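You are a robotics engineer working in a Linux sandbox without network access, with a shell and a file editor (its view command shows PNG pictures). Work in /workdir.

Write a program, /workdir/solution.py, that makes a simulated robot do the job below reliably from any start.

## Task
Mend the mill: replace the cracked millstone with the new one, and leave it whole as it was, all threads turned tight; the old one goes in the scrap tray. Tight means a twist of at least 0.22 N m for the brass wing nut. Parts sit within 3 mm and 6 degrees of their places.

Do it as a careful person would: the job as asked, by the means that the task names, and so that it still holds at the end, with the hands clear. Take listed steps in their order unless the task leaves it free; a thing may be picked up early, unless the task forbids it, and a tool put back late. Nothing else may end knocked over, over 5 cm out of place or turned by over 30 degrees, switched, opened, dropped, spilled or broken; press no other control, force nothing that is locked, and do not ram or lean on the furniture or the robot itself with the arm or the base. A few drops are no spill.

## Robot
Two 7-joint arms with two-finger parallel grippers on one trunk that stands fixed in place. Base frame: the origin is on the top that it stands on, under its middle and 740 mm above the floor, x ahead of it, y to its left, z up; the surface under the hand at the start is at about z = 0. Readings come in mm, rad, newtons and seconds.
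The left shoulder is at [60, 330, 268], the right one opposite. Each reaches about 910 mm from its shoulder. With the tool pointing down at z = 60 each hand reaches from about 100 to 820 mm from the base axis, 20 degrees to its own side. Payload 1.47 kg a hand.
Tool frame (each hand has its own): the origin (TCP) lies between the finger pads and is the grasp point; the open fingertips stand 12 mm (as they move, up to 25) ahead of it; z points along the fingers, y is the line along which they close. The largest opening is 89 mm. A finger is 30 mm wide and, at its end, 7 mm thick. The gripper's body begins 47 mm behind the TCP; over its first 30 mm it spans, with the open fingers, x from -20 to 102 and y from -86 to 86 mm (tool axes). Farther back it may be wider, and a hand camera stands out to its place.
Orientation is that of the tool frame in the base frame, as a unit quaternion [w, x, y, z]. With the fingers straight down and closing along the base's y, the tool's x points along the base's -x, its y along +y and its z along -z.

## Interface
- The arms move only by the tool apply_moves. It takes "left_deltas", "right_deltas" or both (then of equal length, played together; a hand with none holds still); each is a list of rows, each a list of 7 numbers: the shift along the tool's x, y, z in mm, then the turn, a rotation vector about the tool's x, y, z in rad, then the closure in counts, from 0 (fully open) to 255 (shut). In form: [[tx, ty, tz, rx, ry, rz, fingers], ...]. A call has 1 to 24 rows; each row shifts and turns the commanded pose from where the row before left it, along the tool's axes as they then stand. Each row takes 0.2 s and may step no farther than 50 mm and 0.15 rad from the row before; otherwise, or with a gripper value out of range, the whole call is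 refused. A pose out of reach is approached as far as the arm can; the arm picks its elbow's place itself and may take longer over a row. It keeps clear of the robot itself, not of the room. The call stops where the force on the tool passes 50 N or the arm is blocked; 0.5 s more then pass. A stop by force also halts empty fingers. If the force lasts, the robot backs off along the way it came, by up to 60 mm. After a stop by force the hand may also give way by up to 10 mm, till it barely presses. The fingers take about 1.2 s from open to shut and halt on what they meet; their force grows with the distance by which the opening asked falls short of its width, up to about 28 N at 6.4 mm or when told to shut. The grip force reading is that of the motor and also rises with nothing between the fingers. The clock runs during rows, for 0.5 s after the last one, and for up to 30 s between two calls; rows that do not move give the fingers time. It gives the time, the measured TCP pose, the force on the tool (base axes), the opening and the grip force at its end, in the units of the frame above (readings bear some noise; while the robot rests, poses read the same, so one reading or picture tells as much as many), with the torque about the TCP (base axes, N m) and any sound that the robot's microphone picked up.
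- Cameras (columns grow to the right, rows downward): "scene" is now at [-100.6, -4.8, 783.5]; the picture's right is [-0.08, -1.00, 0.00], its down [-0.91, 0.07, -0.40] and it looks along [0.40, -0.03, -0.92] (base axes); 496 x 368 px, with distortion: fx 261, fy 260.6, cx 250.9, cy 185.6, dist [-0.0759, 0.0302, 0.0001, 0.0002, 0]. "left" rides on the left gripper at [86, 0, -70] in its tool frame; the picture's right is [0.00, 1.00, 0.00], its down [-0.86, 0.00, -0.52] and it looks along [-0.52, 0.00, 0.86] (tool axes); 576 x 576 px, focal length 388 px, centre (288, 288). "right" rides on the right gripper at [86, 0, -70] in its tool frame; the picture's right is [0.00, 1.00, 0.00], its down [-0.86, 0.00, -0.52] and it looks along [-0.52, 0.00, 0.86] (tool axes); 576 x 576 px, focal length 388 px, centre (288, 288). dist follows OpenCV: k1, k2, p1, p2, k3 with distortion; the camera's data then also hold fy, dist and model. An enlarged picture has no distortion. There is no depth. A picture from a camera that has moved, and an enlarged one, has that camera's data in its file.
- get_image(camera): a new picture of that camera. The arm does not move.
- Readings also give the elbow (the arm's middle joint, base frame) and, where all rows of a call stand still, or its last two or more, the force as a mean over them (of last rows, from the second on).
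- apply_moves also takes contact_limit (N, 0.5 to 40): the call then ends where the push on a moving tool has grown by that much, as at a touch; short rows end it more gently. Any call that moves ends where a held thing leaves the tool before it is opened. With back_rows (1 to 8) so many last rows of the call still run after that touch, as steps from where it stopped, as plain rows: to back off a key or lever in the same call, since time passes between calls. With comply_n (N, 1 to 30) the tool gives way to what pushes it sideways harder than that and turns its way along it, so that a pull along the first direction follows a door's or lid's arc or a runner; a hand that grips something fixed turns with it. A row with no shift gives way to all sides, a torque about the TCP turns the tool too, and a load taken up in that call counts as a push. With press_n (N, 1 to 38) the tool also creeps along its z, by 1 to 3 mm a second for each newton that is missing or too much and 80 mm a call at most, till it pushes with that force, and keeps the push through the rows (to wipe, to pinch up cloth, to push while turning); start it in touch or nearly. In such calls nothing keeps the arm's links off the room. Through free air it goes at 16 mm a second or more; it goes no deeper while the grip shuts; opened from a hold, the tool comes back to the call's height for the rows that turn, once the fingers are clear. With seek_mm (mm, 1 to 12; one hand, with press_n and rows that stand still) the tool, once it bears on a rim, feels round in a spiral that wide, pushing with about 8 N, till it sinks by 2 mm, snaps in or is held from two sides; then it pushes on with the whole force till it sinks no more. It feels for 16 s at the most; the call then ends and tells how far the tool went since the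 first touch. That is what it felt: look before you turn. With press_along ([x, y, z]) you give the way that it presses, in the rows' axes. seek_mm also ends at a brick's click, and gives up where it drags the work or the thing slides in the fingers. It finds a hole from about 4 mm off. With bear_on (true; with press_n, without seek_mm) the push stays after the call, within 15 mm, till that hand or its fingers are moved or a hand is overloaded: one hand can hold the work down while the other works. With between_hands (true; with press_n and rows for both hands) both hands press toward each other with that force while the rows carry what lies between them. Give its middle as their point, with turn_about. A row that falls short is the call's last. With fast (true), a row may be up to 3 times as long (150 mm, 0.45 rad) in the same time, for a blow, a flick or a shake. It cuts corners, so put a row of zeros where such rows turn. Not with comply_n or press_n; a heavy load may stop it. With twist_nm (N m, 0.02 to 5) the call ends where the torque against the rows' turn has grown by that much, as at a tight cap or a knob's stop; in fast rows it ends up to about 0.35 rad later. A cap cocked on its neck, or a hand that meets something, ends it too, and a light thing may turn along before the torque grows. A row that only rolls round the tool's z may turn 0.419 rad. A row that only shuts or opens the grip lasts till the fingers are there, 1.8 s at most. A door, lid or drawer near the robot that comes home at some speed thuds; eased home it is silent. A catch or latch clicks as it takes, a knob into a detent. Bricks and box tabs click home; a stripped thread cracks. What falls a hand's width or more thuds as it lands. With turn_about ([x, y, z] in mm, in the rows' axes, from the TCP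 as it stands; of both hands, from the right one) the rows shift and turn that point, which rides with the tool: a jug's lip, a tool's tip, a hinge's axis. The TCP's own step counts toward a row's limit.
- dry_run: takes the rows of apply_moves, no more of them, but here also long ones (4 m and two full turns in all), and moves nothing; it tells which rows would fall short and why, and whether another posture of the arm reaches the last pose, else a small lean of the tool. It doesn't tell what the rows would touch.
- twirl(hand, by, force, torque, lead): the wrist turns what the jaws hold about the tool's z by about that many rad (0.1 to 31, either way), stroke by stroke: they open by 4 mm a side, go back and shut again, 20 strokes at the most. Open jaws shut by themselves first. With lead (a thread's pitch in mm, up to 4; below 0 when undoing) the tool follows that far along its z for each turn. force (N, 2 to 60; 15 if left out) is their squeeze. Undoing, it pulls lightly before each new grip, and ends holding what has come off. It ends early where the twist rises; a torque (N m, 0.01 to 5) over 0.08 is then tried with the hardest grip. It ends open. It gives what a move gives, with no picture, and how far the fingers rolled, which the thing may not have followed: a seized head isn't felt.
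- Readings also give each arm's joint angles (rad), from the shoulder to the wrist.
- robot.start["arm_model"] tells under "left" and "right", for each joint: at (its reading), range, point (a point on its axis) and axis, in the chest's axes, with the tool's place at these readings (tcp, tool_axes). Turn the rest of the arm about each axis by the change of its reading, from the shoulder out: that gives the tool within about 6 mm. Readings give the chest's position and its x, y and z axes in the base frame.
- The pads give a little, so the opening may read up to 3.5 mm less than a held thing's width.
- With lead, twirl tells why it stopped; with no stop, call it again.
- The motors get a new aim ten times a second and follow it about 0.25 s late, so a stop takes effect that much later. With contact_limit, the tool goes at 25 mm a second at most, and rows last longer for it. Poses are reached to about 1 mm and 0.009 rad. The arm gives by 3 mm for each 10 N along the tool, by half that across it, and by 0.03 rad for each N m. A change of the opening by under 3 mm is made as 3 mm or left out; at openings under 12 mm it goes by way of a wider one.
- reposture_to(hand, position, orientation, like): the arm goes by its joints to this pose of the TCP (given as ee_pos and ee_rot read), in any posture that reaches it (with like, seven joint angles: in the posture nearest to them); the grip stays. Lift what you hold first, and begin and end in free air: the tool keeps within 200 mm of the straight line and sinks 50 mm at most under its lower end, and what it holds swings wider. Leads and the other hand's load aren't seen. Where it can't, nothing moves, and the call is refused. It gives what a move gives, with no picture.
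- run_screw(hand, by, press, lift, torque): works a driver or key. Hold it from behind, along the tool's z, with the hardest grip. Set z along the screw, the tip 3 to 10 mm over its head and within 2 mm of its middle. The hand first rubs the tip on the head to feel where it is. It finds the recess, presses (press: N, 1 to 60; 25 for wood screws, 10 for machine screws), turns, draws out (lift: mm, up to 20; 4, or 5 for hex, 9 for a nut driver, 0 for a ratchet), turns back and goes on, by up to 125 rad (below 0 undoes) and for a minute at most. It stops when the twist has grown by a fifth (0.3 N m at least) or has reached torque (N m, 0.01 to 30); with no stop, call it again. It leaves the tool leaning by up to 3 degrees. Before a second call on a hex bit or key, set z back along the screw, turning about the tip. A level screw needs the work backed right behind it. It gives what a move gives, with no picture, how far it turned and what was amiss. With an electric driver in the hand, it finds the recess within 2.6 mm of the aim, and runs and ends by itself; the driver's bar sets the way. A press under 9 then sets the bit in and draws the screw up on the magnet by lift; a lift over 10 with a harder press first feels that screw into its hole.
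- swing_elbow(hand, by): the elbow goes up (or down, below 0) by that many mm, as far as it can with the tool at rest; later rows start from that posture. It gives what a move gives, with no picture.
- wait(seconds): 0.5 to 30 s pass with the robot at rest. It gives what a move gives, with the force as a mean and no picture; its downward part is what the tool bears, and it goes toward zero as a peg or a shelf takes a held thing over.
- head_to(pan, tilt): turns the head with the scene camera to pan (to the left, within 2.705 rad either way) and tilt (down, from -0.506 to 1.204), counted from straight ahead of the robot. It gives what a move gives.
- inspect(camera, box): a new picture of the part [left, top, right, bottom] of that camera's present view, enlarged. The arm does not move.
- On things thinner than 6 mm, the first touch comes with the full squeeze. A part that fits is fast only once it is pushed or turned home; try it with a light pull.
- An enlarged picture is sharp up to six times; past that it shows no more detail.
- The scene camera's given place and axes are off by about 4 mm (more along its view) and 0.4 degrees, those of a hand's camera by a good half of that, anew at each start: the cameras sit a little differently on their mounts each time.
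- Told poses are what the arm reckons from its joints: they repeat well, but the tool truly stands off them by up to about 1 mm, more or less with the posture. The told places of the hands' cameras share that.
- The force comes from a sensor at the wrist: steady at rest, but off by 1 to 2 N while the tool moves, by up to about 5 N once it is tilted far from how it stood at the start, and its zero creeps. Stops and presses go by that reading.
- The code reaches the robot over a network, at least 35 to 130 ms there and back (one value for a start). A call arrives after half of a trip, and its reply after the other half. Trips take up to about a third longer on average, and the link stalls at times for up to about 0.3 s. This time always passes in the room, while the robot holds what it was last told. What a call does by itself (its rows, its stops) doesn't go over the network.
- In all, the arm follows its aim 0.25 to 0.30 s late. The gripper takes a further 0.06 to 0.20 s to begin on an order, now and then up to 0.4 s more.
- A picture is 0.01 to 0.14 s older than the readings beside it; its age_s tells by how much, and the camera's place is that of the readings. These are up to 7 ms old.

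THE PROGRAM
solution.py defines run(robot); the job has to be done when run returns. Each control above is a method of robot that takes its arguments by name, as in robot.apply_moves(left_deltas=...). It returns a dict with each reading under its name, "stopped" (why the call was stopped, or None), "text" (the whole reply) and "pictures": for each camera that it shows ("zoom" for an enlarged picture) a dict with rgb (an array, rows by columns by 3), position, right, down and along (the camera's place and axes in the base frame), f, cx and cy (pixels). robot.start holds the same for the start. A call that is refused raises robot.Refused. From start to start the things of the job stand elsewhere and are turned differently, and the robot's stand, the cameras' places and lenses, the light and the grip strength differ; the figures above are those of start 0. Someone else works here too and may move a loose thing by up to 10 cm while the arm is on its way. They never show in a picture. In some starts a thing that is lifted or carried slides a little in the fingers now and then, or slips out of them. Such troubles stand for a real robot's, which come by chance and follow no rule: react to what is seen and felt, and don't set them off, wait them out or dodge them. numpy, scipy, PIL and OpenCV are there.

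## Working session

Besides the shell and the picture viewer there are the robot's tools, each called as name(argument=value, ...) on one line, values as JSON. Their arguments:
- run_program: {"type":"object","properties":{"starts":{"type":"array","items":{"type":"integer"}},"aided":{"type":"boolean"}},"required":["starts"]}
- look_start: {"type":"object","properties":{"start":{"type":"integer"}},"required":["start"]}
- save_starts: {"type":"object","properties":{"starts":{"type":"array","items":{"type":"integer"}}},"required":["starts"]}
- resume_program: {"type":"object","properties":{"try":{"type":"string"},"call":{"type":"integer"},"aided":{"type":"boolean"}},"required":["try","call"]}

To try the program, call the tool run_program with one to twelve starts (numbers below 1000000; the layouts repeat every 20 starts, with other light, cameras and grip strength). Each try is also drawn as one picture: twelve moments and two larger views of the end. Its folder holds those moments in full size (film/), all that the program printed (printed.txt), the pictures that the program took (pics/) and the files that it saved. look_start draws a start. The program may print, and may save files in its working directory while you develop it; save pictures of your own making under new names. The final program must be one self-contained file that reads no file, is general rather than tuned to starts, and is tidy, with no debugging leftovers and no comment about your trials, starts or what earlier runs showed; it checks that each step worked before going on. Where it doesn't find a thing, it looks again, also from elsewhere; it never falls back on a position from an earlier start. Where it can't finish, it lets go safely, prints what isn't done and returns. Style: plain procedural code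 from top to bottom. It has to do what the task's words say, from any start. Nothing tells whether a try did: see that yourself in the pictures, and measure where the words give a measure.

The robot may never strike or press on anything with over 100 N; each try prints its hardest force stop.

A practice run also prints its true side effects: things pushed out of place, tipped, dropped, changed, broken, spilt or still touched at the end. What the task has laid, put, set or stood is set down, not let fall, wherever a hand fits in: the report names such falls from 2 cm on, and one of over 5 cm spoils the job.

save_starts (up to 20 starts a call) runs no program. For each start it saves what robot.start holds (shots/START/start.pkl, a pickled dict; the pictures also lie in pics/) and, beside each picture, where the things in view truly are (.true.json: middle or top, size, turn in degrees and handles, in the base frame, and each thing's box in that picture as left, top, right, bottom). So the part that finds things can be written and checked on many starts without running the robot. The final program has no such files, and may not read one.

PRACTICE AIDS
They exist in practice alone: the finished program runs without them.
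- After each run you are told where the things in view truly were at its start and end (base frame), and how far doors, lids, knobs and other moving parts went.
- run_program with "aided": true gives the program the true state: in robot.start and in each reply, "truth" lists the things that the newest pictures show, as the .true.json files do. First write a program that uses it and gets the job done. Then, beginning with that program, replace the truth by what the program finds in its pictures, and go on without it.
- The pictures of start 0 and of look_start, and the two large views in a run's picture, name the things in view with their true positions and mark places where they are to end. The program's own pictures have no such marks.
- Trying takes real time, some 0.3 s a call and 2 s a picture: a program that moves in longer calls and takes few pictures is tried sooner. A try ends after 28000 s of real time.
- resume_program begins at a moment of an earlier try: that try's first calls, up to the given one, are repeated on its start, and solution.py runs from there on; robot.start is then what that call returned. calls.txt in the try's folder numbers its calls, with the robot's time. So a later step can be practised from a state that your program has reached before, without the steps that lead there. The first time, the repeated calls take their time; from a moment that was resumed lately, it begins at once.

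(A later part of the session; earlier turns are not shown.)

```bash
cd /workdir; cat src/p1_*.py src/p2_*.py
```

```text
"""Replace the cracked stone of the corn mill and put the mill together again.

Every part has a small mesh model whose edges are fitted to the pictures. Lengths are in mm,
angles in degrees, and a pose is a 4 x 4 matrix in the base frame. A part's origin is the lower
end of its bore.
"""
import itertools

import cv2
import numpy as np
from numpy.lib.stride_tricks import sliding_window_view
from numpy.linalg import inv, norm
from scipy.ndimage import binary_erosion, binary_opening, binary_propagation, maximum_filter
from scipy.spatial import cKDTree
from scipy.spatial.transform import Rotation


# ---------------------------------------------------------------- poses

def pose(place=(0, 0, 0), turn=np.eye(3)):
    result = np.eye(4)
    result[:3, :3], result[:3, 3] = turn, place
    return result


def spin(axis, degrees):
    return Rotation.from_euler(axis, degrees, degrees=True).as_matrix()


def rotation(vector):
    return Rotation.from_rotvec(vector).as_matrix()


def rotation_vector(turn):
    return Rotation.from_matrix(turn).as_rotvec()


def moved(frame, points):
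    return np.asarray(points, float) @ frame[:3, :3].T + frame[:3, 3]


def shifted(frame, shift):
    return pose(frame[:3, 3] + shift, frame[:3, :3])


def at_height(frame, height):
    return pose([*frame[:2, 3], height], frame[:3, :3])


def heading(vector):
    return np.degrees(np.arctan2(vector[1], vector[0]))


def wrapped(angle, period=360):
    return (angle + period / 2) % period - period / 2


def tilt(frame):
    return np.degrees(np.arccos(np.clip(frame[2, 2], -1, 1)))


def upright(frame, height):
    return pose([*frame[:2, 3], height], spin("z", heading(frame[:3, 0])))


# ---------------------------------------------------------------- models

def lathe(profile, sides=24, at=(0, 0), square=0):
    """Triangles of a turned solid; the (radius, height) profile runs anticlockwise. With square, its
    quarters are drawn that far apart."""
    angles = (np.arange(sides + 1) + 0.5 * (square > 0)) * 2 * np.pi / sides
    circle = np.stack([np.cos(angles), np.sin(angles)], 1)
    rings = [np.c_[at + r * circle + square * np.sign(r * circle), np.full(sides + 1, z)] for r, z in profile]
    faces = []
    for low, high in zip(rings, rings[1:] + rings[:1]):
        faces += [np.stack([low[:-1], low[1:], high[1:]], 1), np.stack([low[:-1], high[1:], high[:-1]], 1)]
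    return np.concatenate(faces)


def tube(inner, outer, bottom, top, **options):
    return lathe([(inner, bottom), (outer, bottom), (outer, top), (inner, top)], **options)


def slab(outline, x0, x1):
    """Triangles of a convex, anticlockwise (y, z) outline drawn out along x."""
    a, b = (np.array([[x, y, z] for y, z in outline], float) for x in (x0, x1))
    faces = []
    for i in range(len(a)):
        faces += [(a[i - 1], a[i], b[i]), (a[i - 1], b[i], b[i - 1])]
    for i in range(1, len(a) - 1):
        faces += [(b[0], b[i], b[i + 1]), (a[0], a[i + 1], a[i])]
    return np.array(faces)


def block(low, high):
    (x0, y0, z0), (x1, y1, z1) = low, high
    return slab([(y0, z0), (y1, z0), (y1, z1), (y0, z1)], x0, x1)


def model(step, *solids):
    """The faces of the solids, samples along their edges and a cloud of points on their skin."""
    faces, samples = [], []
    for solid in solids:
        normals = np.cross(solid[:, 1] - solid[:, 0], solid[:, 2] - solid[:, 0])
        real = norm(normals, axis=1) > 1e-6
        faces.append(solid[real])
        sides = {}
        for corners, normal in zip(solid[real].round(4) + 0.0, normals[real]):
            for i in range(3):
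                ends = tuple(sorted((tuple(corners[i - 1]), tuple(corners[i]))))
                sides.setdefault(ends, []).append(normal / norm(normal))
        for (a, b), pair in sides.items():
            if len(pair) == 2 and pair[0] @ pair[1] < 0.9999:
                run = np.subtract(b, a)
                count = int(np.ceil(norm(run) / step))
                samples += [(a + run * (i + 0.5) / count, run / count, *pair) for i in range(count)]
    faces = np.concatenate(faces)
    points, runs, normal_a, normal_b = np.array(samples).transpose(1, 0, 2)
    areas = norm(np.cross(faces[:, 1] - faces[:, 0], faces[:, 2] - faces[:, 0]), axis=1) / 2
    random = np.random.default_rng(0)
    chosen = random.choice(len(faces), int(areas.sum() / step ** 2), p=areas / areas.sum())
    skin = np.einsum("ij,ijk->ik", random.dirichlet([1, 1, 1], len(chosen)), faces[chosen])
    return {"faces": faces, "points": points, "runs": runs, "normals": (normal_a, normal_b),
            "sharp": (normal_a * normal_b).sum(1) < 0.75, "skin": np.concatenate([skin, points])}


WING = slab([(8, 2.4), (14.9, 4), (20.8, 11.9), (20.8, 19.4), (15.9, 22.6), (11.8, 19.9), (6.9, 11.8)], -1.6, 1.6)
STONE = model(3, tube(0, 45, 0, 23.4, sides=40), tube(0, 16.1, 23.4, 47.7, sides=6), tube(0, 4.7, 47, 47.8, sides=12))
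MODELS = {
    "mill": model(6, block((-89.7, -94.5, 0), (89.7, 94.5, 16.3)), tube(0, 45, 30.3, 55.9, sides=40),
                  lathe([(0, 17.6), (67.8, 17.6), (76.1, 48.1), (73, 50.1), (68, 48.1), (62, 30.3), (0, 30.3)], 48),
                  lathe([(0, 55), (4, 55), (4, 159.7), (3.3, 161.2), (0, 161.2)], 12),
                  *[tube(0, 4.8, 18, 19.3, sides=10, at=(x, y)) for x in (-75, 75) for y in (-80, 80)]),
    "tray": model(5, lathe([(0, 0), (9, 0), (12, 21.3), (9.5, 21.3), (7, 7), (5.5, 4.5), (3, 3), (0, 3)], 16, square=53)),
    "old stone": STONE,
    "new stone": STONE,
    "crank": model(3, tube(17.2, 24.15, 0, 13.8, sides=6), block((-5.8, -78, 0), (5.8, -21, 6)),
                   block((-5.8, 21, 0), (5.8, 52, 6)), tube(0, 10.8, 0, 9.3, sides=16, at=(0, -85)),
                   lathe([(0, 0), (18.5, 0), (18.5, 20.8), (17.4, 23.4), (15, 24.6), (0, 24.6)], 24, (0, 67)),
                   lathe([(0, 9), (8.5, 9), (11.1, 30), (11.5, 46), (10.5, 53), (7, 57), (0, 58.2)], 16, (0, -85))),
    "hopper": model(2.5, lathe([(4.7, 0), (16.7, 0), (28.1, 19.8), (28.8, 33.9), (26.9, 33.9), (26.9, 20),
                                (14, 2.5), (8.45, 2.5), (8.45, 40), (4.7, 40)])),
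    "nut": model(1.5, tube(4, 8.35, 0, 10.7, sides=16), WING, WING * [-1, -1, 1]),
}


def looks(name, colour, radius, grain, period, step, most_tilt, where=lambda x, y, z: z >= 0):
    """How a thing is searched for: as a patch of that colour and radius, then in places a grain
    apart and in turns a step apart. Period is the turn about its axis after which it looks alike."""
    skin = MODELS[name]["skin"]
    marks = np.random.default_rng(0).permutation(skin[where(*skin.T)])[:60]
    return {"colour": colour, "radius": radius, "marks": marks, "grain": grain, "period": period,
            "step": step, "most tilt": most_tilt}


LOOKS = {
    "mill": looks("mill", "brown", 90, 4, 180, 6, 0, lambda x, y, z: (z > 15) & (np.hypot(x, y) > 82)),
    "tray": looks("tray", "blue", 65, 4, 90, 6, 0, lambda x, y, z: (z > 2) & (np.hypot(x, y) > 52)),
    "old stone": looks("old stone", "dark", 16, 2.5, 60, 12, 60, lambda x, y, z: z > 45),
    "new stone": looks("new stone", "dark", 16, 2.5, 60, 12, 60, lambda x, y, z: z > 45),
    "crank": looks("crank", "red", 18, 3.3, 360, 11, 100, lambda x, y, z: (y > 52) & (z > 3)),
    "hopper": looks("hopper", "grey", 25, 2, 1, 13, 180, lambda x, y, z: np.hypot(x, y) < 16.5),
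    "nut": looks("nut", "brass", 11, 1.5, 180, 20, 180),
}
LEAST_BELIEF = {"mill": 0.3, "tray": 0.3, "old stone": 0.33, "new stone": 0.33, "crank": 0.33, "hopper": 0.35, "nut": 0.42}
SEAT = {"old stone": 56, "new stone": 56, "crank": 80, "hopper": 104, "nut": 144}
SPINDLE_TOP = 162
PITCH = 1.25


def reach_of_tips(opening):
    """How far the fingertips stand ahead of the grasp point; the fingers swing on links."""
    return np.sqrt(55 ** 2 - (opening / 2 - 8.9) ** 2) - 30


def hand_blocks(opening):
    """The gripper as boxes (low corner, high corner) in the tool frame."""
    tip, half = reach_of_tips(opening), opening / 2
    finger = [((-16, half, tip - 40), (16, half + 7.5, tip)),
              ((-16, half + 3, tip - 45), (16, half + 16, tip - 15)),
              ((-20, half + 6, tip - 62), (20, half + 27, tip - 33)),
              ((-20, half + 15, -50), (20, 86, tip - 52))]
    other = [((x0, -y1, z0), (x1, -y0, z1)) for (x0, y0, z0), (x1, y1, z1) in finger]
    return np.array(finger + other + [((-22, -86, -75), (50, 86, -47))], float)


CAMERA_AND_WRIST = np.array([((40, -25, -105), (103, 25, -47)), ((-45, -86, -200), (60, 86, -77)),
                             ((-110, -110, -310), (110, 110, -200))], float)


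def faces_of(blocks):
    return np.concatenate([block(low, high) for low, high in blocks])


# ---------------------------------------------------------------- fitting models to pictures

def corrected(picture, error):
    """The picture with its camera's mounting error (shift and turn, in camera axes) taken out."""
    return {**picture, "camera": picture["camera"] @ pose(error[:3], rotation(error[3:]))}


def project(picture, points):
    local = (points - picture["camera"][:3, 3]) @ picture["camera"][:3, :3]
    return picture["centre"] + picture["f"] * local[..., :2] / np.maximum(local[..., 2:], 1)


def on_ground(picture, pixels):
    """Where the lines of sight through the pixels meet the level of the table."""
    eye = picture["camera"][:3, 3]
    rays = np.c_[(pixels - picture["centre"]) / picture["f"], np.ones(len(pixels))] @ picture["camera"][:3, :3].T
    return eye - rays * eye[2] / np.minimum(rays[:, 2:], -0.01)


def in_frame(picture, pixels, border=3):
    return ((pixels > border) & (pixels < picture["size"] - border)).all(-1)


def hidden(eye, points, faces):
    """Which of the points lie behind one of the faces."""
    faces = (faces - eye).astype(np.float32)
    normals = np.cross(faces[:, 1] - faces[:, 0], faces[:, 2] - faces[:, 0])
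    depth = (normals * faces[:, 0]).sum(1)
    faces, normals, depth = faces[depth < 0], normals[depth < 0], depth[depth < 0]
    rays = points - eye
    rays = (rays * (1 - 0.7 / norm(rays, axis=1, keepdims=True))).astype(np.float32)
    hit = rays @ normals.T < depth
    for i in range(3):
        hit &= rays @ np.cross(faces[:, i - 1], faces[:, i]).T <= 0
    return hit.any(1)


def outline(name, frame, picture):
    """The edge samples of a model that the picture should show: their points and their runs."""
    shape, eye = MODELS[name], picture["camera"][:3, 3]
    to_eye = moved(inv(frame), eye) - shape["points"]
    front_a, front_b = ((to_eye * normal).sum(1) > 0 for normal in shape["normals"])
    chosen = np.flatnonzero((front_a != front_b) | (front_a & shape["sharp"]))
    chosen = chosen[in_frame(picture, project(picture, moved(frame, shape["points"][chosen])))]
    cover = np.concatenate(list({**picture["cover"], name: moved(frame, shape["faces"])}.values()))
    chosen = chosen[~hidden(eye, moved(frame, shape["points"][chosen]), cover)]
    return shape["points"][chosen], shape["runs"][chosen]


def on_screen(picture, frame, points, runs):
    """Pixel, unit normal and length in pixels of each edge sample."""
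    pixels = project(picture, moved(frame, points))
    along = project(picture, moved(frame, points + runs)) - pixels
    lengths = norm(along, axis=1) + 1e-9
    return pixels, along[:, ::-1] * [-1, 1] / lengths[:, None], lengths


def nearest_edges(picture, pixels, normals, reach):
    """Along each normal, the offset and the clearness (0 to 1) of the best edge within reach."""
    steps = np.arange(-reach - 1.5, reach + 1.6, 0.5)
    profile = 0
    for side in (-1.5, 0, 1.5):
        line = (pixels + side * normals[:, ::-1] * [1, -1])[:, None] + steps[:, None] * normals[:, None]
        profile += cv2.remap(picture["log"], (line - 0.5).astype(np.float32), None, cv2.INTER_LINEAR,
                             borderMode=cv2.BORDER_REPLICATE) / 3
    slope = norm(profile[:, 4:] - profile[:, :-4], axis=2)
    before, here, after, steps = slope[:, :-2], slope[:, 1:-1], slope[:, 2:], steps[3:-3]
    merit = here / (here + 0.15) * np.exp(-(steps / reach) ** 2) * (here >= before) * (here >= after)
    best = np.arange(len(pixels)), merit.argmax(1)
    found = merit[best] > 0
    offsets = steps[best[1]] + 0.25 * (after - before)[best] / (abs(2 * here - before - after)[best] + 1e-6)
    return offsets * found, here[best] ** 2 / (here[best] ** 2 + 0.08 ** 2) * found


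def match(name, frame, picture, reach):
    """Pairs the model's edges with the picture's. Reach is in mm at the model's distance."""
    points, runs = outline(name, frame, picture)
    if len(points) == 0:
        return None
    pixels, normals, lengths = on_screen(picture, frame, points, runs)
    scale = picture["f"] / norm(moved(frame, points.mean(0)) - picture["camera"][:3, 3])
    reach = max(2.5, round(reach * scale))
    offsets, clearness = nearest_edges(picture, pixels, normals, reach)
    return {"points": points, "pixels": pixels + normals * offsets[:, None], "normals": normals,
            "lengths": lengths, "clearness": clearness, "offsets": offsets, "reach": reach,
            "tolerance": max(1.0, 0.6 * scale)}


def misfit(pairs, frame, picture):
    """Weighted distances between paired edges; far ones count less than in proportion."""
    gaps = ((project(picture, moved(frame, pairs["points"])) - pairs["pixels"]) * pairs["normals"]).sum(1)
    weights = np.sqrt(pairs["clearness"] * np.minimum(pairs["lengths"] / 6, 1))
    return weights * np.sign(gaps) * np.sqrt(np.log1p((4 * gaps / pairs["reach"]) ** 2))


def gauss_newton(errors, x):
    for _ in range(5):
        now = errors(x)
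        slopes = np.stack([(errors(x + step) - now) / 1e-4 for step in 1e-4 * np.eye(len(x))], 1)
        step = np.linalg.lstsq(slopes, -now, rcond=None)[0]
        x = min((x + share * step for share in (0, 0.3, 1)), key=lambda trial: norm(errors(trial)))
    return x


def agreement(name, frame, pictures):
    """The share of the model's visible edges that the pictures confirm."""
    confirmed, total = 0, 40
    for picture in pictures:
        pairs = match(name, frame, picture, 1.5)
        if pairs:
            near = np.exp(-(pairs["offsets"] / pairs["tolerance"]) ** 2)
            confirmed += (pairs["lengths"] * pairs["clearness"] * near).sum()
            total += pairs["lengths"].sum()
    return confirmed / total


def colour_share(name, frame, pictures):
    """The share of the part's coloured marks that have its colour in the pictures."""
    colour, marks = LOOKS[name]["colour"], moved(frame, LOOKS[name]["marks"])
    hits = []
    for picture in pictures:
        pixels = project(picture, marks)
        columns, rows = pixels[in_frame(picture, pixels)].astype(int).T
        hits.append(picture[colour][rows, columns][picture["clear"][rows, columns]])
    hits = np.concatenate(hits)
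    return hits.sum() / (len(hits) + 1)


def refine(name, guess, pictures, slack, axes=np.eye(3), reaches=(5, 3, 2, 1.2)):
    """Draws the model onto the pictures' edges. Slack says how far it may stray from the guess,
    along and about the axes."""
    def posed(x):
        change = x * slack
        return pose(guess[:3, 3] + axes @ change[:3], rotation(axes @ np.radians(change[3:])) @ guess[:3, :3])

    def errors(x):
        frame = posed(x)
        return np.concatenate([x] + [misfit(pairs, frame, picture) for pairs, picture in paired if pairs])

    x = np.zeros(6)
    for reach in reaches:
        paired = [(match(name, posed(x), picture, reach), picture) for picture in pictures]
        x = gauss_newton(errors, x)
    return posed(x)
```

```bash
cd /workdir; cat src/p3_*.py src/p4_*.py
```

```text
# ---------------------------------------------------------------- searching pictures

def prepared(shot, cover):
    """A picture from the robot with its camera's pose, its colour masks and what hides what in it."""
    rgb = np.asarray(shot["rgb"])
    axes = Rotation.from_matrix(np.array([shot["right"], shot["down"], shot["along"]]).T).as_matrix()
    picture = {"camera": pose(shot["position"], axes), "f": shot["f"], "centre": np.array([shot["cx"], shot["cy"]]),
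               "size": np.array(rgb.shape[1::-1]), "cover": cover,
               "log": cv2.GaussianBlur(np.log(rgb.astype(np.float32) + 25), (0, 0), 0.8)}
    r, g, b = cv2.split(np.log(cv2.GaussianBlur(rgb, (0, 0), 0.8).astype(np.float32) + 8))
    rows, columns = np.nonzero((g > 4.2) & (abs(r - g - 0.22) < 0.14) & (abs(g - b - 0.5) < 0.3))
    x, y, _ = on_ground(picture, np.c_[columns, rows]).T
    ahead = (x > 0) & (abs(y) < 600)
    table = (rows[ahead], columns[ahead]) if ahead.sum() > 200 else ...
    light, red, yellow = (tint - np.median(tint[table]) for tint in (g, r - g, g - b))
    blue = (red < -0.3) & (yellow < -0.45)
    return {**picture, "blue": blue, "red": red > 0.45, "brass": (yellow > 0.25) & (red < 0.3),
            "wood": (abs(red) < 0.09) & (abs(yellow) < 0.16) & (light > -0.9),
            "brown": (red > 0.06) & (red < 0.45) & (light < -0.35) & (yellow < 0.1),
            "grey": (yellow < -0.15) & (red < 0) & ~blue,
            "dark": (light < -0.4) & (yellow < -0.08) & (red < 0) & ~blue}


def silhouette(picture, faces):
    mask = np.zeros(picture["size"][::-1], np.uint8)
    for corners in np.clip(project(picture, faces), -20000, 20000).astype(np.int32):
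        cv2.fillConvexPoly(mask, corners, 1)
    return cv2.dilate(mask, np.ones((5, 5))) > 0


def sampled(picture, mask, xs, ys, height):
    """The mask as it falls on a level grid at that height."""
    grid = np.stack([*np.meshgrid(xs, ys, indexing="ij"), np.full((len(xs), len(ys)), height)], -1)
    pixels = np.clip(project(picture, grid) - 0.5, -9, 9999).astype(np.float32)
    return cv2.remap(mask.astype(np.float32), pixels, None, cv2.INTER_LINEAR)


def patches(name, pictures, middle, span, heights):
    """Patches of the thing's colour and size within span of the middle, as (contrast, point), best first."""
    colour, cell = LOOKS[name]["colour"], LOOKS[name]["radius"] / 4
    xs, ys = (middle[i] + np.arange(-span - 8 * cell, span + 8 * cell, cell) for i in (0, 1))
    contrast = np.zeros((len(heights), len(xs), len(ys)))
    for picture in pictures:
        mask = picture[colour] & picture["clear"]
        for other, faces in picture["cover"].items():
            if colour in ("grey", "dark") and other in ("old stone", "new stone", "hopper") and other != name:
                mask &= ~silhouette(picture, faces)
        for layer, height in zip(contrast, heights):
            plan = sampled(picture, mask, xs, ys, height)
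            layer += (cv2.GaussianBlur(plan, (0, 0), 2.4) - cv2.GaussianBlur(plan, (0, 0), 6)) / len(pictures)
    peaks = np.argwhere((contrast == maximum_filter(contrast, (99, 9, 9))) & (contrast > 0.08))
    found = [(contrast[k, i, j], np.array([xs[i], ys[j], heights[k]])) for k, i, j in peaks]
    return sorted([f for f in found if norm(f[1][:2] - middle[:2]) < span], key=lambda f: -f[0])


def turns_of(name, tumbled):
    """The orientations worth trying: upright ones and, after a fall, tilted ones."""
    period, step = LOOKS[name]["period"], LOOKS[name]["step"]
    turns = [spin("z", yaw) for yaw in np.arange(0, period, step / 2)]
    for lean in np.arange(step, LOOKS[name]["most tilt"] * tumbled + 1, step):
        for way in np.linspace(0, 360, int(360 * np.sin(np.radians(lean)) / step) + 1, endpoint=False):
            turns += [spin("ZYZ", [way, lean, yaw - way]) for yaw in np.arange(0, period, step)]
    return turns


def response_maps(picture, colour, shrink):
    """Coarse maps of edge strength in eight directions, and a ninth one of the colour."""
    dx, dy = (cv2.Sobel(picture["log"], cv2.CV_32F, *order, scale=0.25) for order in ((1, 0), (0, 1)))
    slopes = [norm(dx * np.float32(np.cos(a)) + dy * np.float32(np.sin(a)), axis=2) for a in np.arange(8) * np.pi / 8]
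    maps = []
    for i in range(8):
        edge = np.maximum(slopes[i] - 1.7 * slopes[i - 4], 0)
        maps.append(cv2.dilate(edge ** 2 / (edge ** 2 + 0.08 ** 2), np.ones((int(shrink) | 1,) * 2)))
    maps.append(picture[colour].astype(np.float32))
    maps = [cv2.resize(m * picture["clear"], None, fx=1 / shrink, fy=1 / shrink, interpolation=cv2.INTER_AREA)
            for m in maps]
    return np.array([cv2.GaussianBlur(m, (0, 0), 0.8) - 0.5 * cv2.GaussianBlur(m, (0, 0), 5) for m in maps])


def search(name, pictures, point, span, tumbled=False):
    """The pose near the point (where the coloured marks are) that suits the pictures best: upright
    at that height or, if tumbled, in any orientation."""
    grain, marks = LOOKS[name]["grain"], LOOKS[name]["marks"]
    ticks = np.arange(-(span // grain), span // grain + 1) * grain
    shifts = np.stack(np.meshgrid(ticks, ticks, ticks if tumbled else [0]), -1).reshape(-1, 3)
    guesses = [pose(point - turn @ marks.mean(0) if tumbled else point - turn @ marks.mean(0) * [1, 1, 0], turn)
               for turn in turns_of(name, tumbled)]
    scores = np.zeros((len(guesses), len(shifts)), np.float32)
    for picture in pictures:
        shrink = max(1, grain * picture["f"] / norm(point - picture["camera"][:3, 3]))
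        slides = np.rint((project(picture, point + shifts) - project(picture, point)) / shrink).astype(int)
        pad = min(abs(slides).max(), 60)
        slides = np.clip(slides + pad, 0, 2 * pad)
        maps = np.pad(response_maps(picture, LOOKS[name]["colour"], shrink), ((0, 0), (pad, pad + 1), (pad, pad + 1)))
        windows = sliding_window_view(maps, (2 * pad + 1, 2 * pad + 1), axis=(1, 2))
        for score, guess in zip(scores, guesses):
            pixels, normals, lengths = on_screen(picture, guess, *outline(name, guess, {**picture, "cover": {}}))
            layers = np.rint(np.arctan2(normals[:, 1], normals[:, 0]) * 8 / np.pi).astype(int) % 8
            layers = np.r_[layers, [8] * len(marks)]
            weights = np.r_[lengths / (lengths.sum() + 40), [0.25 / len(marks)] * len(marks)].astype(np.float32)
            pixels = np.clip(np.r_[pixels, project(picture, moved(guess, marks))], 0, picture["size"] - 1)
            columns, rows = (pixels / shrink).astype(int).T
            score += np.tensordot(weights, windows[layers, rows, columns], 1)[slides[:, 1], slides[:, 0]]
    for score, guess in zip(scores, guesses):
        score[moved(guess, MODELS[name]["points"])[:, 2].min() + shifts[:, 2] < -3 * grain] = -1
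    slack = [5, 5, 5, 10, 10, 10] if tumbled else [5, 5, 0, 0, 0, 5]
    fits = [refine(name, shifted(guesses[i], shifts[scores[i].argmax()]), pictures, slack)
            for i in np.argsort(-scores.max(1))[:20 if tumbled else 4]]
    return max(fits, key=lambda fit: belief(name, fit, pictures))


def belief(name, frame, pictures):
    """How well the pictures bear out that pose, by edges and by colour."""
    return agreement(name, frame, pictures) * min(1, 0.5 + 1.5 * colour_share(name, frame, pictures))


def marks_point(name, frame):
    """The point at which to search for a thing that stands upright about there."""
    return np.r_[moved(frame, LOOKS[name]["marks"].mean(0))[:2], frame[2, 3]]


def sight(name, picture, near, span):
    """The likeliest pose of a thing that stands within span of the point and at its height, or None."""
    heights = [near[2] + LOOKS[name]["marks"][:, 2].mean()]
    fits = [search(name, [picture], np.r_[point[:2], near[2]], 12 + LOOKS[name]["radius"] / 2)
            for _, point in patches(name, [picture], near, span, heights)[:4]]
    return max(fits, key=lambda fit: belief(name, fit, [picture]), default=None)


def alike(name, frame, wanted):
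    """Of the poses in which the thing looks the same, the one turned most nearly as wanted."""
    period = LOOKS[name]["period"]
    turn = heading((frame[:3, :3].T @ wanted[:3, :3])[:, 0])
    return frame @ pose(turn=spin("z", period * round(turn / period)))


# ---------------------------------------------------------------- the robot

class Mishap(Exception):
    """A step went wrong, and may be tried again."""


class Stuck(Exception):
    """The job cannot go on."""


SIDE = {"left": 1, "right": -1}
SHOULDER = {"left": np.array([60, 330]), "right": np.array([60, -330])}
MAP_X, MAP_Y = np.arange(-150, 850, 5), np.arange(-900, 900, 5)

state = {}         # the robot, its last readings, the working hand and what is known of the cameras
world = {}         # name: pose, for each thing whose place is known
last_seen = {}     # name: pose, for each thing that has gone from its place
held = {}          # name: pose in the tool frame, for what the working hand carries


def reading(name):
    return state["readings"][state["hand"] + "_" + name]


def tool():
    w, x, y, z = reading("ee_rot")
    return pose(reading("ee_pos"), Rotation.from_quat([x, y, z, w]).as_matrix())


def lose(name):
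    held.pop(name, None)
    if name in world:
        last_seen[name] = world.pop(name)


def call(control, **arguments):
    """Works a control of the robot and keeps track of what the hand carries."""
    try:
        reply = getattr(state["robot"], control)(**arguments)
    except state["robot"].Refused as refusal:
        raise Mishap(f"{control} was refused: {refusal}") from refusal
    if "clock" in reply:
        state["readings"] = reply
        if held and reading("grip_width") < state["held width"] - 5:
            names = list(held)
            for name in names:
                lose(name)
            raise Mishap(f"the {names[0]} slipped out of the fingers")
        for name, frame in held.items():
            world[name] = tool() @ frame
    return reply


def play(rows, **options):
    """Plays rows with the working hand; tells whether they were stopped."""
    rows = [[*map(float, row), state["closure"][state["hand"]]] for row in rows]
    for first in range(0, len(rows), 24):
        if call("apply_moves", **{state["hand"] + "_deltas": rows[first:first + 24]}, **options)["stopped"]:
            return True
    return False


def set_jaws(opening, at_once=True):
    state["closure"][state["hand"]] = float(np.clip((89.5 - opening) / 0.353, 0, 255)) if opening else 255
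    if opening:
        held.clear()
    if at_once:
        play(np.zeros((2, 6)))


def pointing_down(place, yaw, lean=0):
    """A tool pose; at yaw 0 the camera is on the robot's side, and a positive lean lifts it."""
    return pose(place, spin("ZY", [yaw, 180 + lean]))


def yaw_of(frame):
    return heading(frame[:3, 1]) - 90


def lean_of(frame):
    return wrapped(heading([-frame[2, 2], frame[2, 0]]) - 20) + 20


def bearing(frame):
    return heading(frame[:2, 3] - SHOULDER[state["hand"]])


def wrist():
    """The last joint's angle, anticlockwise from above."""
    return SIDE[state["hand"]] * np.degrees(reading("joint angles")[6])


def wrist_at(frame):
    """About where the last joint would stand at that pose."""
    return wrapped(yaw_of(frame) - bearing(frame) - 180)


def turn_to(goal):
    """The turn about the vertical that leads to the goal without passing the wrist's stop."""
    turn = yaw_of(goal) - yaw_of(tool())
    estimate = wrist_at(goal) - wrist() + wrapped(bearing(goal) - bearing(tool()))
    return estimate + wrapped(turn - estimate)


def between(start, goal, turn, count):
    """Poses in even steps from start (left out) to goal, with that turn about the vertical."""
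    rest = rotation_vector(start[:3, :3].T @ spin("z", -turn) @ goal[:3, :3])
    return [pose(start[:3, 3] + share * (goal[:3, 3] - start[:3, 3]),
                 spin("z", share * turn) @ start[:3, :3] @ rotation(share * rest))
            for share in np.arange(1, count + 1) / count]


def rows_through(frames, step, angle=0.14):
    """Rows that lead the tool through the poses."""
    rows, here = [], tool()
    for frame in frames:
        change = inv(here) @ frame
        count = int(max(norm(change[:3, 3]) / step, norm(rotation_vector(change[:3, :3])) / angle)) + 1
        for there in between(here, frame, 0, count):
            change = inv(here) @ there
            rows.append([*change[:3, 3], *rotation_vector(change[:3, :3])])
            here = there
    return rows


def follow(frames, step):
    """Moves through free air, and checks that the tool has arrived."""
    stopped = play(rows_through(frames, step) + [np.zeros(6)])
    for _ in range(2):
        error = inv(tool()) @ frames[-1]
        if stopped or norm(error[:3, 3]) < 5 and norm(rotation_vector(error[:3, :3])) < 0.04:
            break
        stopped = play(rows_through(frames[-1:], 15) + [np.zeros(6)])
    if stopped or norm(tool()[:3, 3] - frames[-1][:3, 3]) > 8:
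        raise Mishap("the hand did not get where it was sent")


def feel_to(goal, force, step=5):
    """Moves slowly to the goal; tells whether the tool met something on the way."""
    return play(rows_through([goal], step), contact_limit=force)


def roll(degrees, rise=0, per_row=23, **options):
    """Turns the downward tool anticlockwise; tells whether it was stopped."""
    count = int(abs(degrees) / per_row) + 1
    return play([[0, 0, -rise / count, 0, 0, -np.radians(degrees) / count]] * count, **options)


# ---------------------------------------------------------------- keeping clear of things

def cells(points):
    """The cells of the table map under the points."""
    i, j = np.rint((points[:, :2] - [MAP_X[0], MAP_Y[0]]) / 5).astype(int).T
    return np.clip(i, 0, len(MAP_X) - 1), np.clip(j, 0, len(MAP_Y) - 1)


def distances(mask):
    """How far each cell of the table map is from the mask."""
    return 5 * np.minimum(cv2.distanceTransform((~mask).astype(np.uint8), cv2.DIST_L2, 5), 999)


def plan_of(points, margin):
    """The cells of the table map that lie within the margin of one of the points."""
    mask = np.zeros_like(state["bare table"])
    mask[cells(points)] = True
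    return distances(mask) < margin


def standing():
    """Points on the skins of all known things that are not being carried."""
    skins = [moved(frame, MODELS[name]["skin"]) for name, frame in world.items() if name not in held]
    return np.concatenate([np.zeros((0, 3)), *skins])


def clutter():
    """A height map of the things that have no model: a tall one is taken to stand wherever the bare
    table has not been seen."""
    return 270.0 * binary_opening(~state["bare table"] & ~plan_of(standing(), 30), np.ones((7, 7)))


def bulk(blocks):
    """Points, in the tool frame, that fill out the blocks, the wrist and the load."""
    shares = np.stack(np.meshgrid(*[np.linspace(0, 1, 6)] * 3), -1).reshape(-1, 3)
    return np.concatenate([low + shares * (high - low) for low, high in [*blocks, *CAMERA_AND_WRIST]] +
                          [moved(frame, MODELS[name]["skin"]) for name, frame in held.items()])


def count_inside(cloud, frame, blocks, margin):
    local = moved(inv(frame), cloud[norm(cloud - frame[:3, 3], axis=1) < 330])[:, None]
    return ((local > blocks[:, 0] - margin) & (local < blocks[:, 1] + margin)).all(2).any(1).sum()


def route(goal):
    """Poses that lead up, across and to a place straight over the goal, as low as is safe. A hand
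    that leans far is set upright for the way."""
    frames = [tool()]
    first, last = (end if tilt(end) > 150 else pointing_down(end[:3, 3], yaw_of(end)) for end in (tool(), goal))
    for stage, turn in ((first, 0), (last, turn_to(goal)), (goal, 0)):
        change = norm(stage[:2, 3] - frames[-1][:2, 3]) / 20, turn / 7.5, (tilt(stage) - tilt(frames[-1])) / 7.5
        frames += between(frames[-1], stage, turn, int(np.ceil(np.abs(change).max())))
    heights, solid = clutter(), standing()
    np.maximum.at(heights, cells(solid), solid[:, 2])
    heights = np.maximum(maximum_filter(heights, 9) + 12, 45 if held else 110)
    points = bulk([*hand_blocks(20), *hand_blocks(88)])
    needs = [frame[2, 3] + (heights[cells(at)] - at[:, 2]).max() for frame in frames for at in [moved(frame, points)]]
    needs[-1] = max(needs[-1], goal[2, 3])
    if not held:
        needs[0] = max(needs[0], frames[0][2, 3])
    along = np.array([norm(frame[:2, 3] - goal[:2, 3]) for frame in frames])
    levels = (np.array(needs) - (1.5 if held else 0.7) * abs(along[:, None] - along)).max(1)
    return [at_height(frame, level) for frame, level in zip(frames, levels)] + [at_height(goal, needs[-1])]


def in_reach(frames):
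    picks = np.unique(np.r_[np.linspace(0, len(frames) - 1, 12).astype(int), max(len(frames) - 2, 0)])
    rows = [[*row, 0] for row in np.array(rows_through([frames[i] for i in picks], 2000, 3)).tolist()]
    return "every row is in reach" in call("dry_run", **{state["hand"] + "_deltas": rows})["text"]


def travel(goal):
    follow(route(goal), 28 if held else 45)


def best_pose(options, blocks):
    """Of the (cost, tool pose, note) options, the cheapest that is clear of things and within reach.
    A pose that has led to a mishap costs more."""
    solid, loose = standing(), maximum_filter(clutter(), 7)
    tree, ranked = cKDTree(solid[solid[:, 2] > 25]), []
    for cost, frame, note in options:
        shape = np.concatenate([blocks(note), CAMERA_AND_WRIST])
        points = moved(frame, bulk(blocks(note)))
        way_in = [frame @ pose([0, 0, -back]) for back in (0, 20, 40)]
        if points[:, 2].min() < -3 or any(count_inside(solid, stage, shape, -1.5) for stage in way_in):
            continue
        cost += 0.1 * min(count_inside(solid, frame, shape[-4:], 10), 50)
        cost += 100 * np.mean(loose[cells(points)] > np.maximum(points[:, 2], 0))
        for name, part in held.items():
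            cost += 20 * np.mean(tree.query(moved(frame @ part, MODELS[name]["points"]))[0] < 7)
        cost += 4 * sum(norm(frame[:3, :3] - failed[:3, :3]) < 0.2 and norm(frame - failed) < 15
                        for failed in state["failed poses"])
        strain = abs(wrist_at(frame))
        ranked.append((cost + (strain / 150) ** 2 + max(0, strain - 140) / 5, frame, note))
    for _, frame, note in sorted(ranked, key=lambda option: option[0])[:30]:
        if in_reach(route(frame) + [shifted(frame, [0, 0, -6])]):
            state["last pose"] = frame
            return frame, note
    return None, None


def work_middle():
    return world["mill"][:2, 3] if "mill" in world else np.array([300, 0])


def in_bounds(point):
    """The nearest place in the space round the mill within which the hand may roam."""
    return np.clip(point[:2], [70, work_middle()[1] - 520], work_middle() + [270, 520])


def hover(point, height, wrists=(0, 50, -50, 100, -100, 140, -140)):
    """Brings the hand over the point, with the first of those wrist angles that reaches."""
    place = pose([*in_bounds(point), height])
    for angle in wrists:
        frames = route(pointing_down(place[:3, 3], bearing(place) + 180 + angle))
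        if in_reach(frames):
            follow(frames, 28 if held else 45)
            return True
    return False


def unwind():
    """Takes the hand up and back to the arm's usual posture if the shoulder or wrist has turned over."""
    joints = reading("joint angles")
    if joints[5] < -0.2 or np.abs(joints[0:5:2]).max() > 1.6:
        play(rows_through([at_height(tool(), 380)], 30))
        call("reposture_to", hand=state["hand"], position=[340, SIDE[state["hand"]] * 330, 420],
             orientation=[0, 1, 0, 0], like=[0, -0.4, 0, 1.7, 0, 1.8, 0])


def rest():
    """Takes the working hand up and out of the way, to its own side."""
    side = SIDE[state["hand"]]
    return any(hover([x, work_middle()[1] + side * y], 420) for x, y in ((380, 400), (400, 330), (450, 250)))
```

```bash
cd /workdir; cat src/p5_*.py
```

```text
# ---------------------------------------------------------------- looking

def covers():
    return {name: moved(frame, MODELS[name]["faces"]) for name, frame in world.items()}


def take_in(shot, error):
    fingers = moved(tool(), faces_of(hand_blocks(reading("grip_width"))))
    picture = corrected(prepared(shot, {**covers(), "hand": fingers}), error)
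    picture["clear"] = ~silhouette(picture, fingers)
    return picture


def table_in(picture):
    """The cells of the map that the picture shows as part of a wide stretch of bare table."""
    wood = binary_opening(sampled(picture, picture["wood"] & picture["clear"], MAP_X, MAP_Y, 0) > 0.9, np.ones((4, 4)))
    return binary_propagation(binary_erosion(wood, np.ones((16, 16))), mask=wood)


def look():
    hand = state["hand"]
    return take_in(call("get_image", camera=hand)["pictures"][hand], state["camera error"].get(hand, np.zeros(6)))


def head_picture(box):
    return take_in(call("inspect", camera="scene", box=[int(edge) for edge in box])["pictures"]["zoom"], np.zeros(6))


def look_from_head(point):
    """Turns the head to a point on the table and takes its whole view."""
    scene = state["robot"].start["pictures"]["scene"]
    sight_line = np.r_[point[:2], 0] - scene["position"]
    call("head_to", pan=float(np.arctan2(sight_line[1], sight_line[0])),
         tilt=float(min(1.2, np.arctan2(-sight_line[2], norm(sight_line[:2])))))
    picture = head_picture([0, 0, *np.shape(scene["rgb"])[1::-1]])
    state["bare table"] |= table_in(picture)
    return picture


def look_closer(wide, point, radius):
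    """An enlargement of the head's present view round the point."""
    half = max(radius * wide["f"] / norm(point - wide["camera"][:3, 3]), 30) * np.array([4 / 3, 1])
    middle = np.clip(project(wide, point), half + 1, wide["size"] - half - 2)
    return head_picture(np.r_[middle - half, middle + half])


def convincing(name, frame, pictures):
    return frame is not None and belief(name, frame, pictures) > LEAST_BELIEF[name]


def on_spindle(name):
    return name in world and name in SEAT and name not in held and tilt(world[name]) < 12 and \
        norm(world[name][:2, 3] - world["mill"][:2, 3]) < 4


def move_mill(frame):
    change = frame @ inv(world["mill"])
    for name in [name for name in world if on_spindle(name)] + ["mill"]:
        world[name] = change @ world[name]


def calibrate():
    """Finds how the hand's camera sits on its mount, from views of the mill all round."""
    pictures = []
    views = [(-130, 0, 0, 270), (-45, 0, 0, 215), (45, 0, 50, 290), (130, 0, 0, 230)]
    for angle, dx, dy, height in sorted(views, key=lambda view: view[0] * np.sign(wrist()), reverse=True):
        if hover(world["mill"][:2, 3] + [dx, dy], height, [angle, angle * 0.7]):
            pictures.append(look())
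    if len(pictures) < 3:
        raise Mishap("the hand cannot look at the mill from all round")
    move_mill(alike("mill", search("mill", pictures, marks_point("mill", world["mill"]), 24), world["mill"]))
    names = ["mill"] + [name for name in world if on_spindle(name) and name != "crank"]
    spread = np.array([2, 2, 4, 0.004, 0.004, 0.004])

    def errors(x):
        change = world["mill"] @ pose([x[6], x[7], 0], spin("z", x[8])) @ inv(world["mill"])
        return np.concatenate([x[:6], x[6:] / 10] + [
            misfit(pairs, change @ world[name], corrected(picture, x[:6] * spread))
            for pairs, name, picture in paired if pairs])

    x = np.zeros(9)
    for reach in (7, 5, 4, 3, 2, 1.5, 1.2):
        for picture in pictures:
            picture["cover"].update(covers())
        paired = [(match(name, world[name], corrected(picture, x[:6] * spread), reach), name, picture)
                  for name in names for picture in pictures]
        x = gauss_newton(errors, x)
        move_mill(world["mill"] @ pose([x[6], x[7], 0], spin("z", x[8])))
        x[6:] = 0
    pictures = [corrected(picture, x[:6] * spread) for picture in pictures]
    if agreement("mill", world["mill"], pictures) < 0.4:
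        raise Mishap("the views of the mill do not agree")
    state["bare table"] |= np.any([table_in(picture) for picture in pictures], axis=0)
    state["camera error"][state["hand"]] = x[:6] * spread
    state["mill as seen"][state["hand"]] = world["mill"]
    return pictures


def use(hand):
    """Changes the working hand. Each arm reckons the mill's place a little differently."""
    if hand != state["hand"]:
        rest()
        state["hand"] = hand
        move_mill(state["mill as seen"].get(hand, world["mill"]))
    if hand not in state["camera error"]:
        calibrate()


def best_fit(name, guesses, pictures, slack, axes=np.eye(3)):
    fits = [refine(name, guess, pictures, slack, axes) for guess in guesses]
    return max(fits, key=lambda fit: belief(name, fit, pictures))


def measure(name, picture):
    """Updates the pose of a thing from a close picture, or notes that it has gone."""
    guess = world[name]
    if on_spindle(name):
        fit = best_fit(name, [guess, upright(guess, SEAT[name])], [picture], [2, 2, 1, 0.5, 0.5, 5])
    elif tilt(guess) > 5:
        fit = refine(name, guess, [picture], [2, 2, 0.5, 0.5, 0.5, 5])
    else:
        fit = search(name, [picture], marks_point(name, guess), 12)
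        if not convincing(name, fit, [picture]):
            fit = sight(name, picture, guess[:3, 3], 130)
    if convincing(name, fit, [picture]):
        world[name] = alike(name, fit, guess)
    else:
        lose(name)
    return name in world


def measure_load(picture):
    """Updates how the carried parts sit in the fingers."""
    for name in held:
        slack = [2, 0.5, 2, 5, 5, 12] if name == "nut" else [2, 0.5, 2, 1, 3, 2]
        guesses = [shifted(world[name], [0, 0, -sag]) for sag in (0, 5, 10)]
        fit = best_fit(name, guesses, [picture], slack, tool()[:3, :3])
        if convincing(name, fit, [picture]):
            world[name] = alike(name, fit, world[name])
            held[name] = inv(tool()) @ world[name]


def likely_spots(name, picture, near):
    """Patches with the table round them that may be the thing, the plainest and nearest first. The
    mill is told by its red crank."""
    clue, raised = ("crank", SEAT["crank"]) if name == "mill" else (name, 0)
    height = raised + LOOKS[clue]["marks"][:, 2].mean()
    table = picture["wood"] | ~picture["clear"]
    for faces in picture["cover"].values():
        table |= silhouette(picture, faces)
    spots = []
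    for contrast, point in patches(clue, [picture], near, 600, [height]):
        xs, ys = point[:2, None] + np.linspace(-1, 1, 25) * (2 * LOOKS[name]["radius"] + 40)
        share = sampled(picture, table, xs, ys, height).mean()
        if share > 0.3 and norm(point[:2]) > 100 and norm(point[:2] - in_bounds(point)) < 100:
            spots.append((contrast * share ** 2 / (400 + norm(point[:2] - near[:2])), point))
    return [point for _, point in sorted(spots, key=lambda spot: -spot[0])]


def spot_from_head(name, wide, near):
    """Enlarges the likely spots of a head picture until the thing is seen to stand in one of them."""
    for point in likely_spots(name, wide, near)[:4]:
        picture = look_closer(wide, point, 80 + 1.5 * LOOKS[name]["radius"])
        fit = search(name, [picture], point * [1, 1, 0], 12 + 0.9 * LOOKS[name]["radius"])
        if convincing(name, fit, [picture]):
            world[name] = alike(name, fit, last_seen.get(name, np.eye(4)))
            return True
    return False


def examine(name, point):
    """Looks at a patch from three sides, and finds out whether the thing lies there, and how."""
    height, pictures = max(point[2] + 130, 170), []
    for angles in ((-100, -70, -130), (0, 30, -30), (100, 70, 130))[::1 if wrist() < 0 else -1]:
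        if hover(point, height, angles):
            pictures.append(look())
    if len(pictures) == 1:
        follow([tool() @ pose([0, 0, -70])], 25)
        pictures.append(look())
    best, best_belief = None, LEAST_BELIEF[name]
    for _, centre in patches(name, pictures, point, 115, np.arange(5, 175, 5))[:3]:
        fit = search(name, pictures, centre, min(8 * LOOKS[name]["grain"], 20), tumbled=True)
        if tilt(fit) < 5:
            fit = refine(name, upright(fit, fit[2, 3]), pictures, [2, 2, 2, 0, 0, 5])
        skin = moved(fit, MODELS[name]["skin"])
        borne = skin[:, 2].min() < 5 or cKDTree(standing()).query(skin)[0].min() < 6
        if borne and belief(name, fit, pictures) > best_belief:
            best, best_belief = fit, belief(name, fit, pictures)
        if best_belief > 0.5:
            break
    if best is not None:
        world[name] = alike(name, best, last_seen.get(name, best))
    return name in world


def outlooks(near):
    """Pictures in which a lost thing may show: from over its last place, from the head, from all round."""
    for angles in ((-90, -60, -30), (90, 60, 30)):
        if hover(near, 330, angles):
            yield look()
    rest()
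    yield look_from_head(near)
    for way in range(0, 360, 60):
        if hover(near[:2] + spin("z", way)[:2, 0] * 230, 330):
            yield look()
    rest()
    yield look_from_head(world["mill"][:3, 3])


def find(name):
    """Searches for a thing whose place is not known."""
    near, tried = last_seen.get(name, world["mill"])[:3, 3], []
    for picture in outlooks(near):
        spots = [spot for spot in likely_spots(name, picture, near) if all(norm(spot - other) > 40 for other in tried)]
        for point in spots[:2]:
            tried.append(point)
            if norm(point[:2] - SHOULDER[state["hand"]]) > 690 and not held:
                use("right" if state["hand"] == "left" else "left")
            if examine(name, point):
                return
    raise Mishap(f"the {name} is not to be found")


def survey():
    """Finds the mill, the tray and the new stone from the head, then the mill's parts from the hand."""
    ahead = np.array([300, 0, 0])
    for aside in (0, 300, -300, 0):
        if "mill" in world or spot_from_head("mill", look_from_head(ahead + [0, aside, 0]), ahead):
            break
        state["hand"] = "left" if aside else "right"
        rest()
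    else:
        raise Stuck("the mill is not to be found")
    for name in ("old stone", "crank", "hopper"):
        world[name] = at_height(world["mill"], SEAT[name])
    for state["hand"] in ("right", "left"):
        rest()
    for aside in (0, -250, 250):
        wide = look_from_head(world["mill"][:3, 3] + [0, aside, 0])
        for name in {"tray", "new stone"} - set(world):
            spot_from_head(name, wide, world["mill"][:3, 3])
    pictures = calibrate()
    for name in ("crank", "nut"):
        seat = at_height(world["mill"], SEAT[name])
        world[name] = alike(name, search(name, pictures, seat[:3, 3], 72 if name == "crank" else 3), seat)
        if not (convincing(name, world[name], pictures) and on_spindle(name)):
            raise Mishap(f"the {name} is not to be made out on the mill")
    world["old stone"] = at_height(world["crank"], SEAT["old stone"])
    state["bare table"] |= plan_of(standing(), 30)
    state["places"] = {name: world[name].copy() for name in ("crank", "hopper", "nut")}
    state["places"]["new stone"] = world["old stone"].copy()
```

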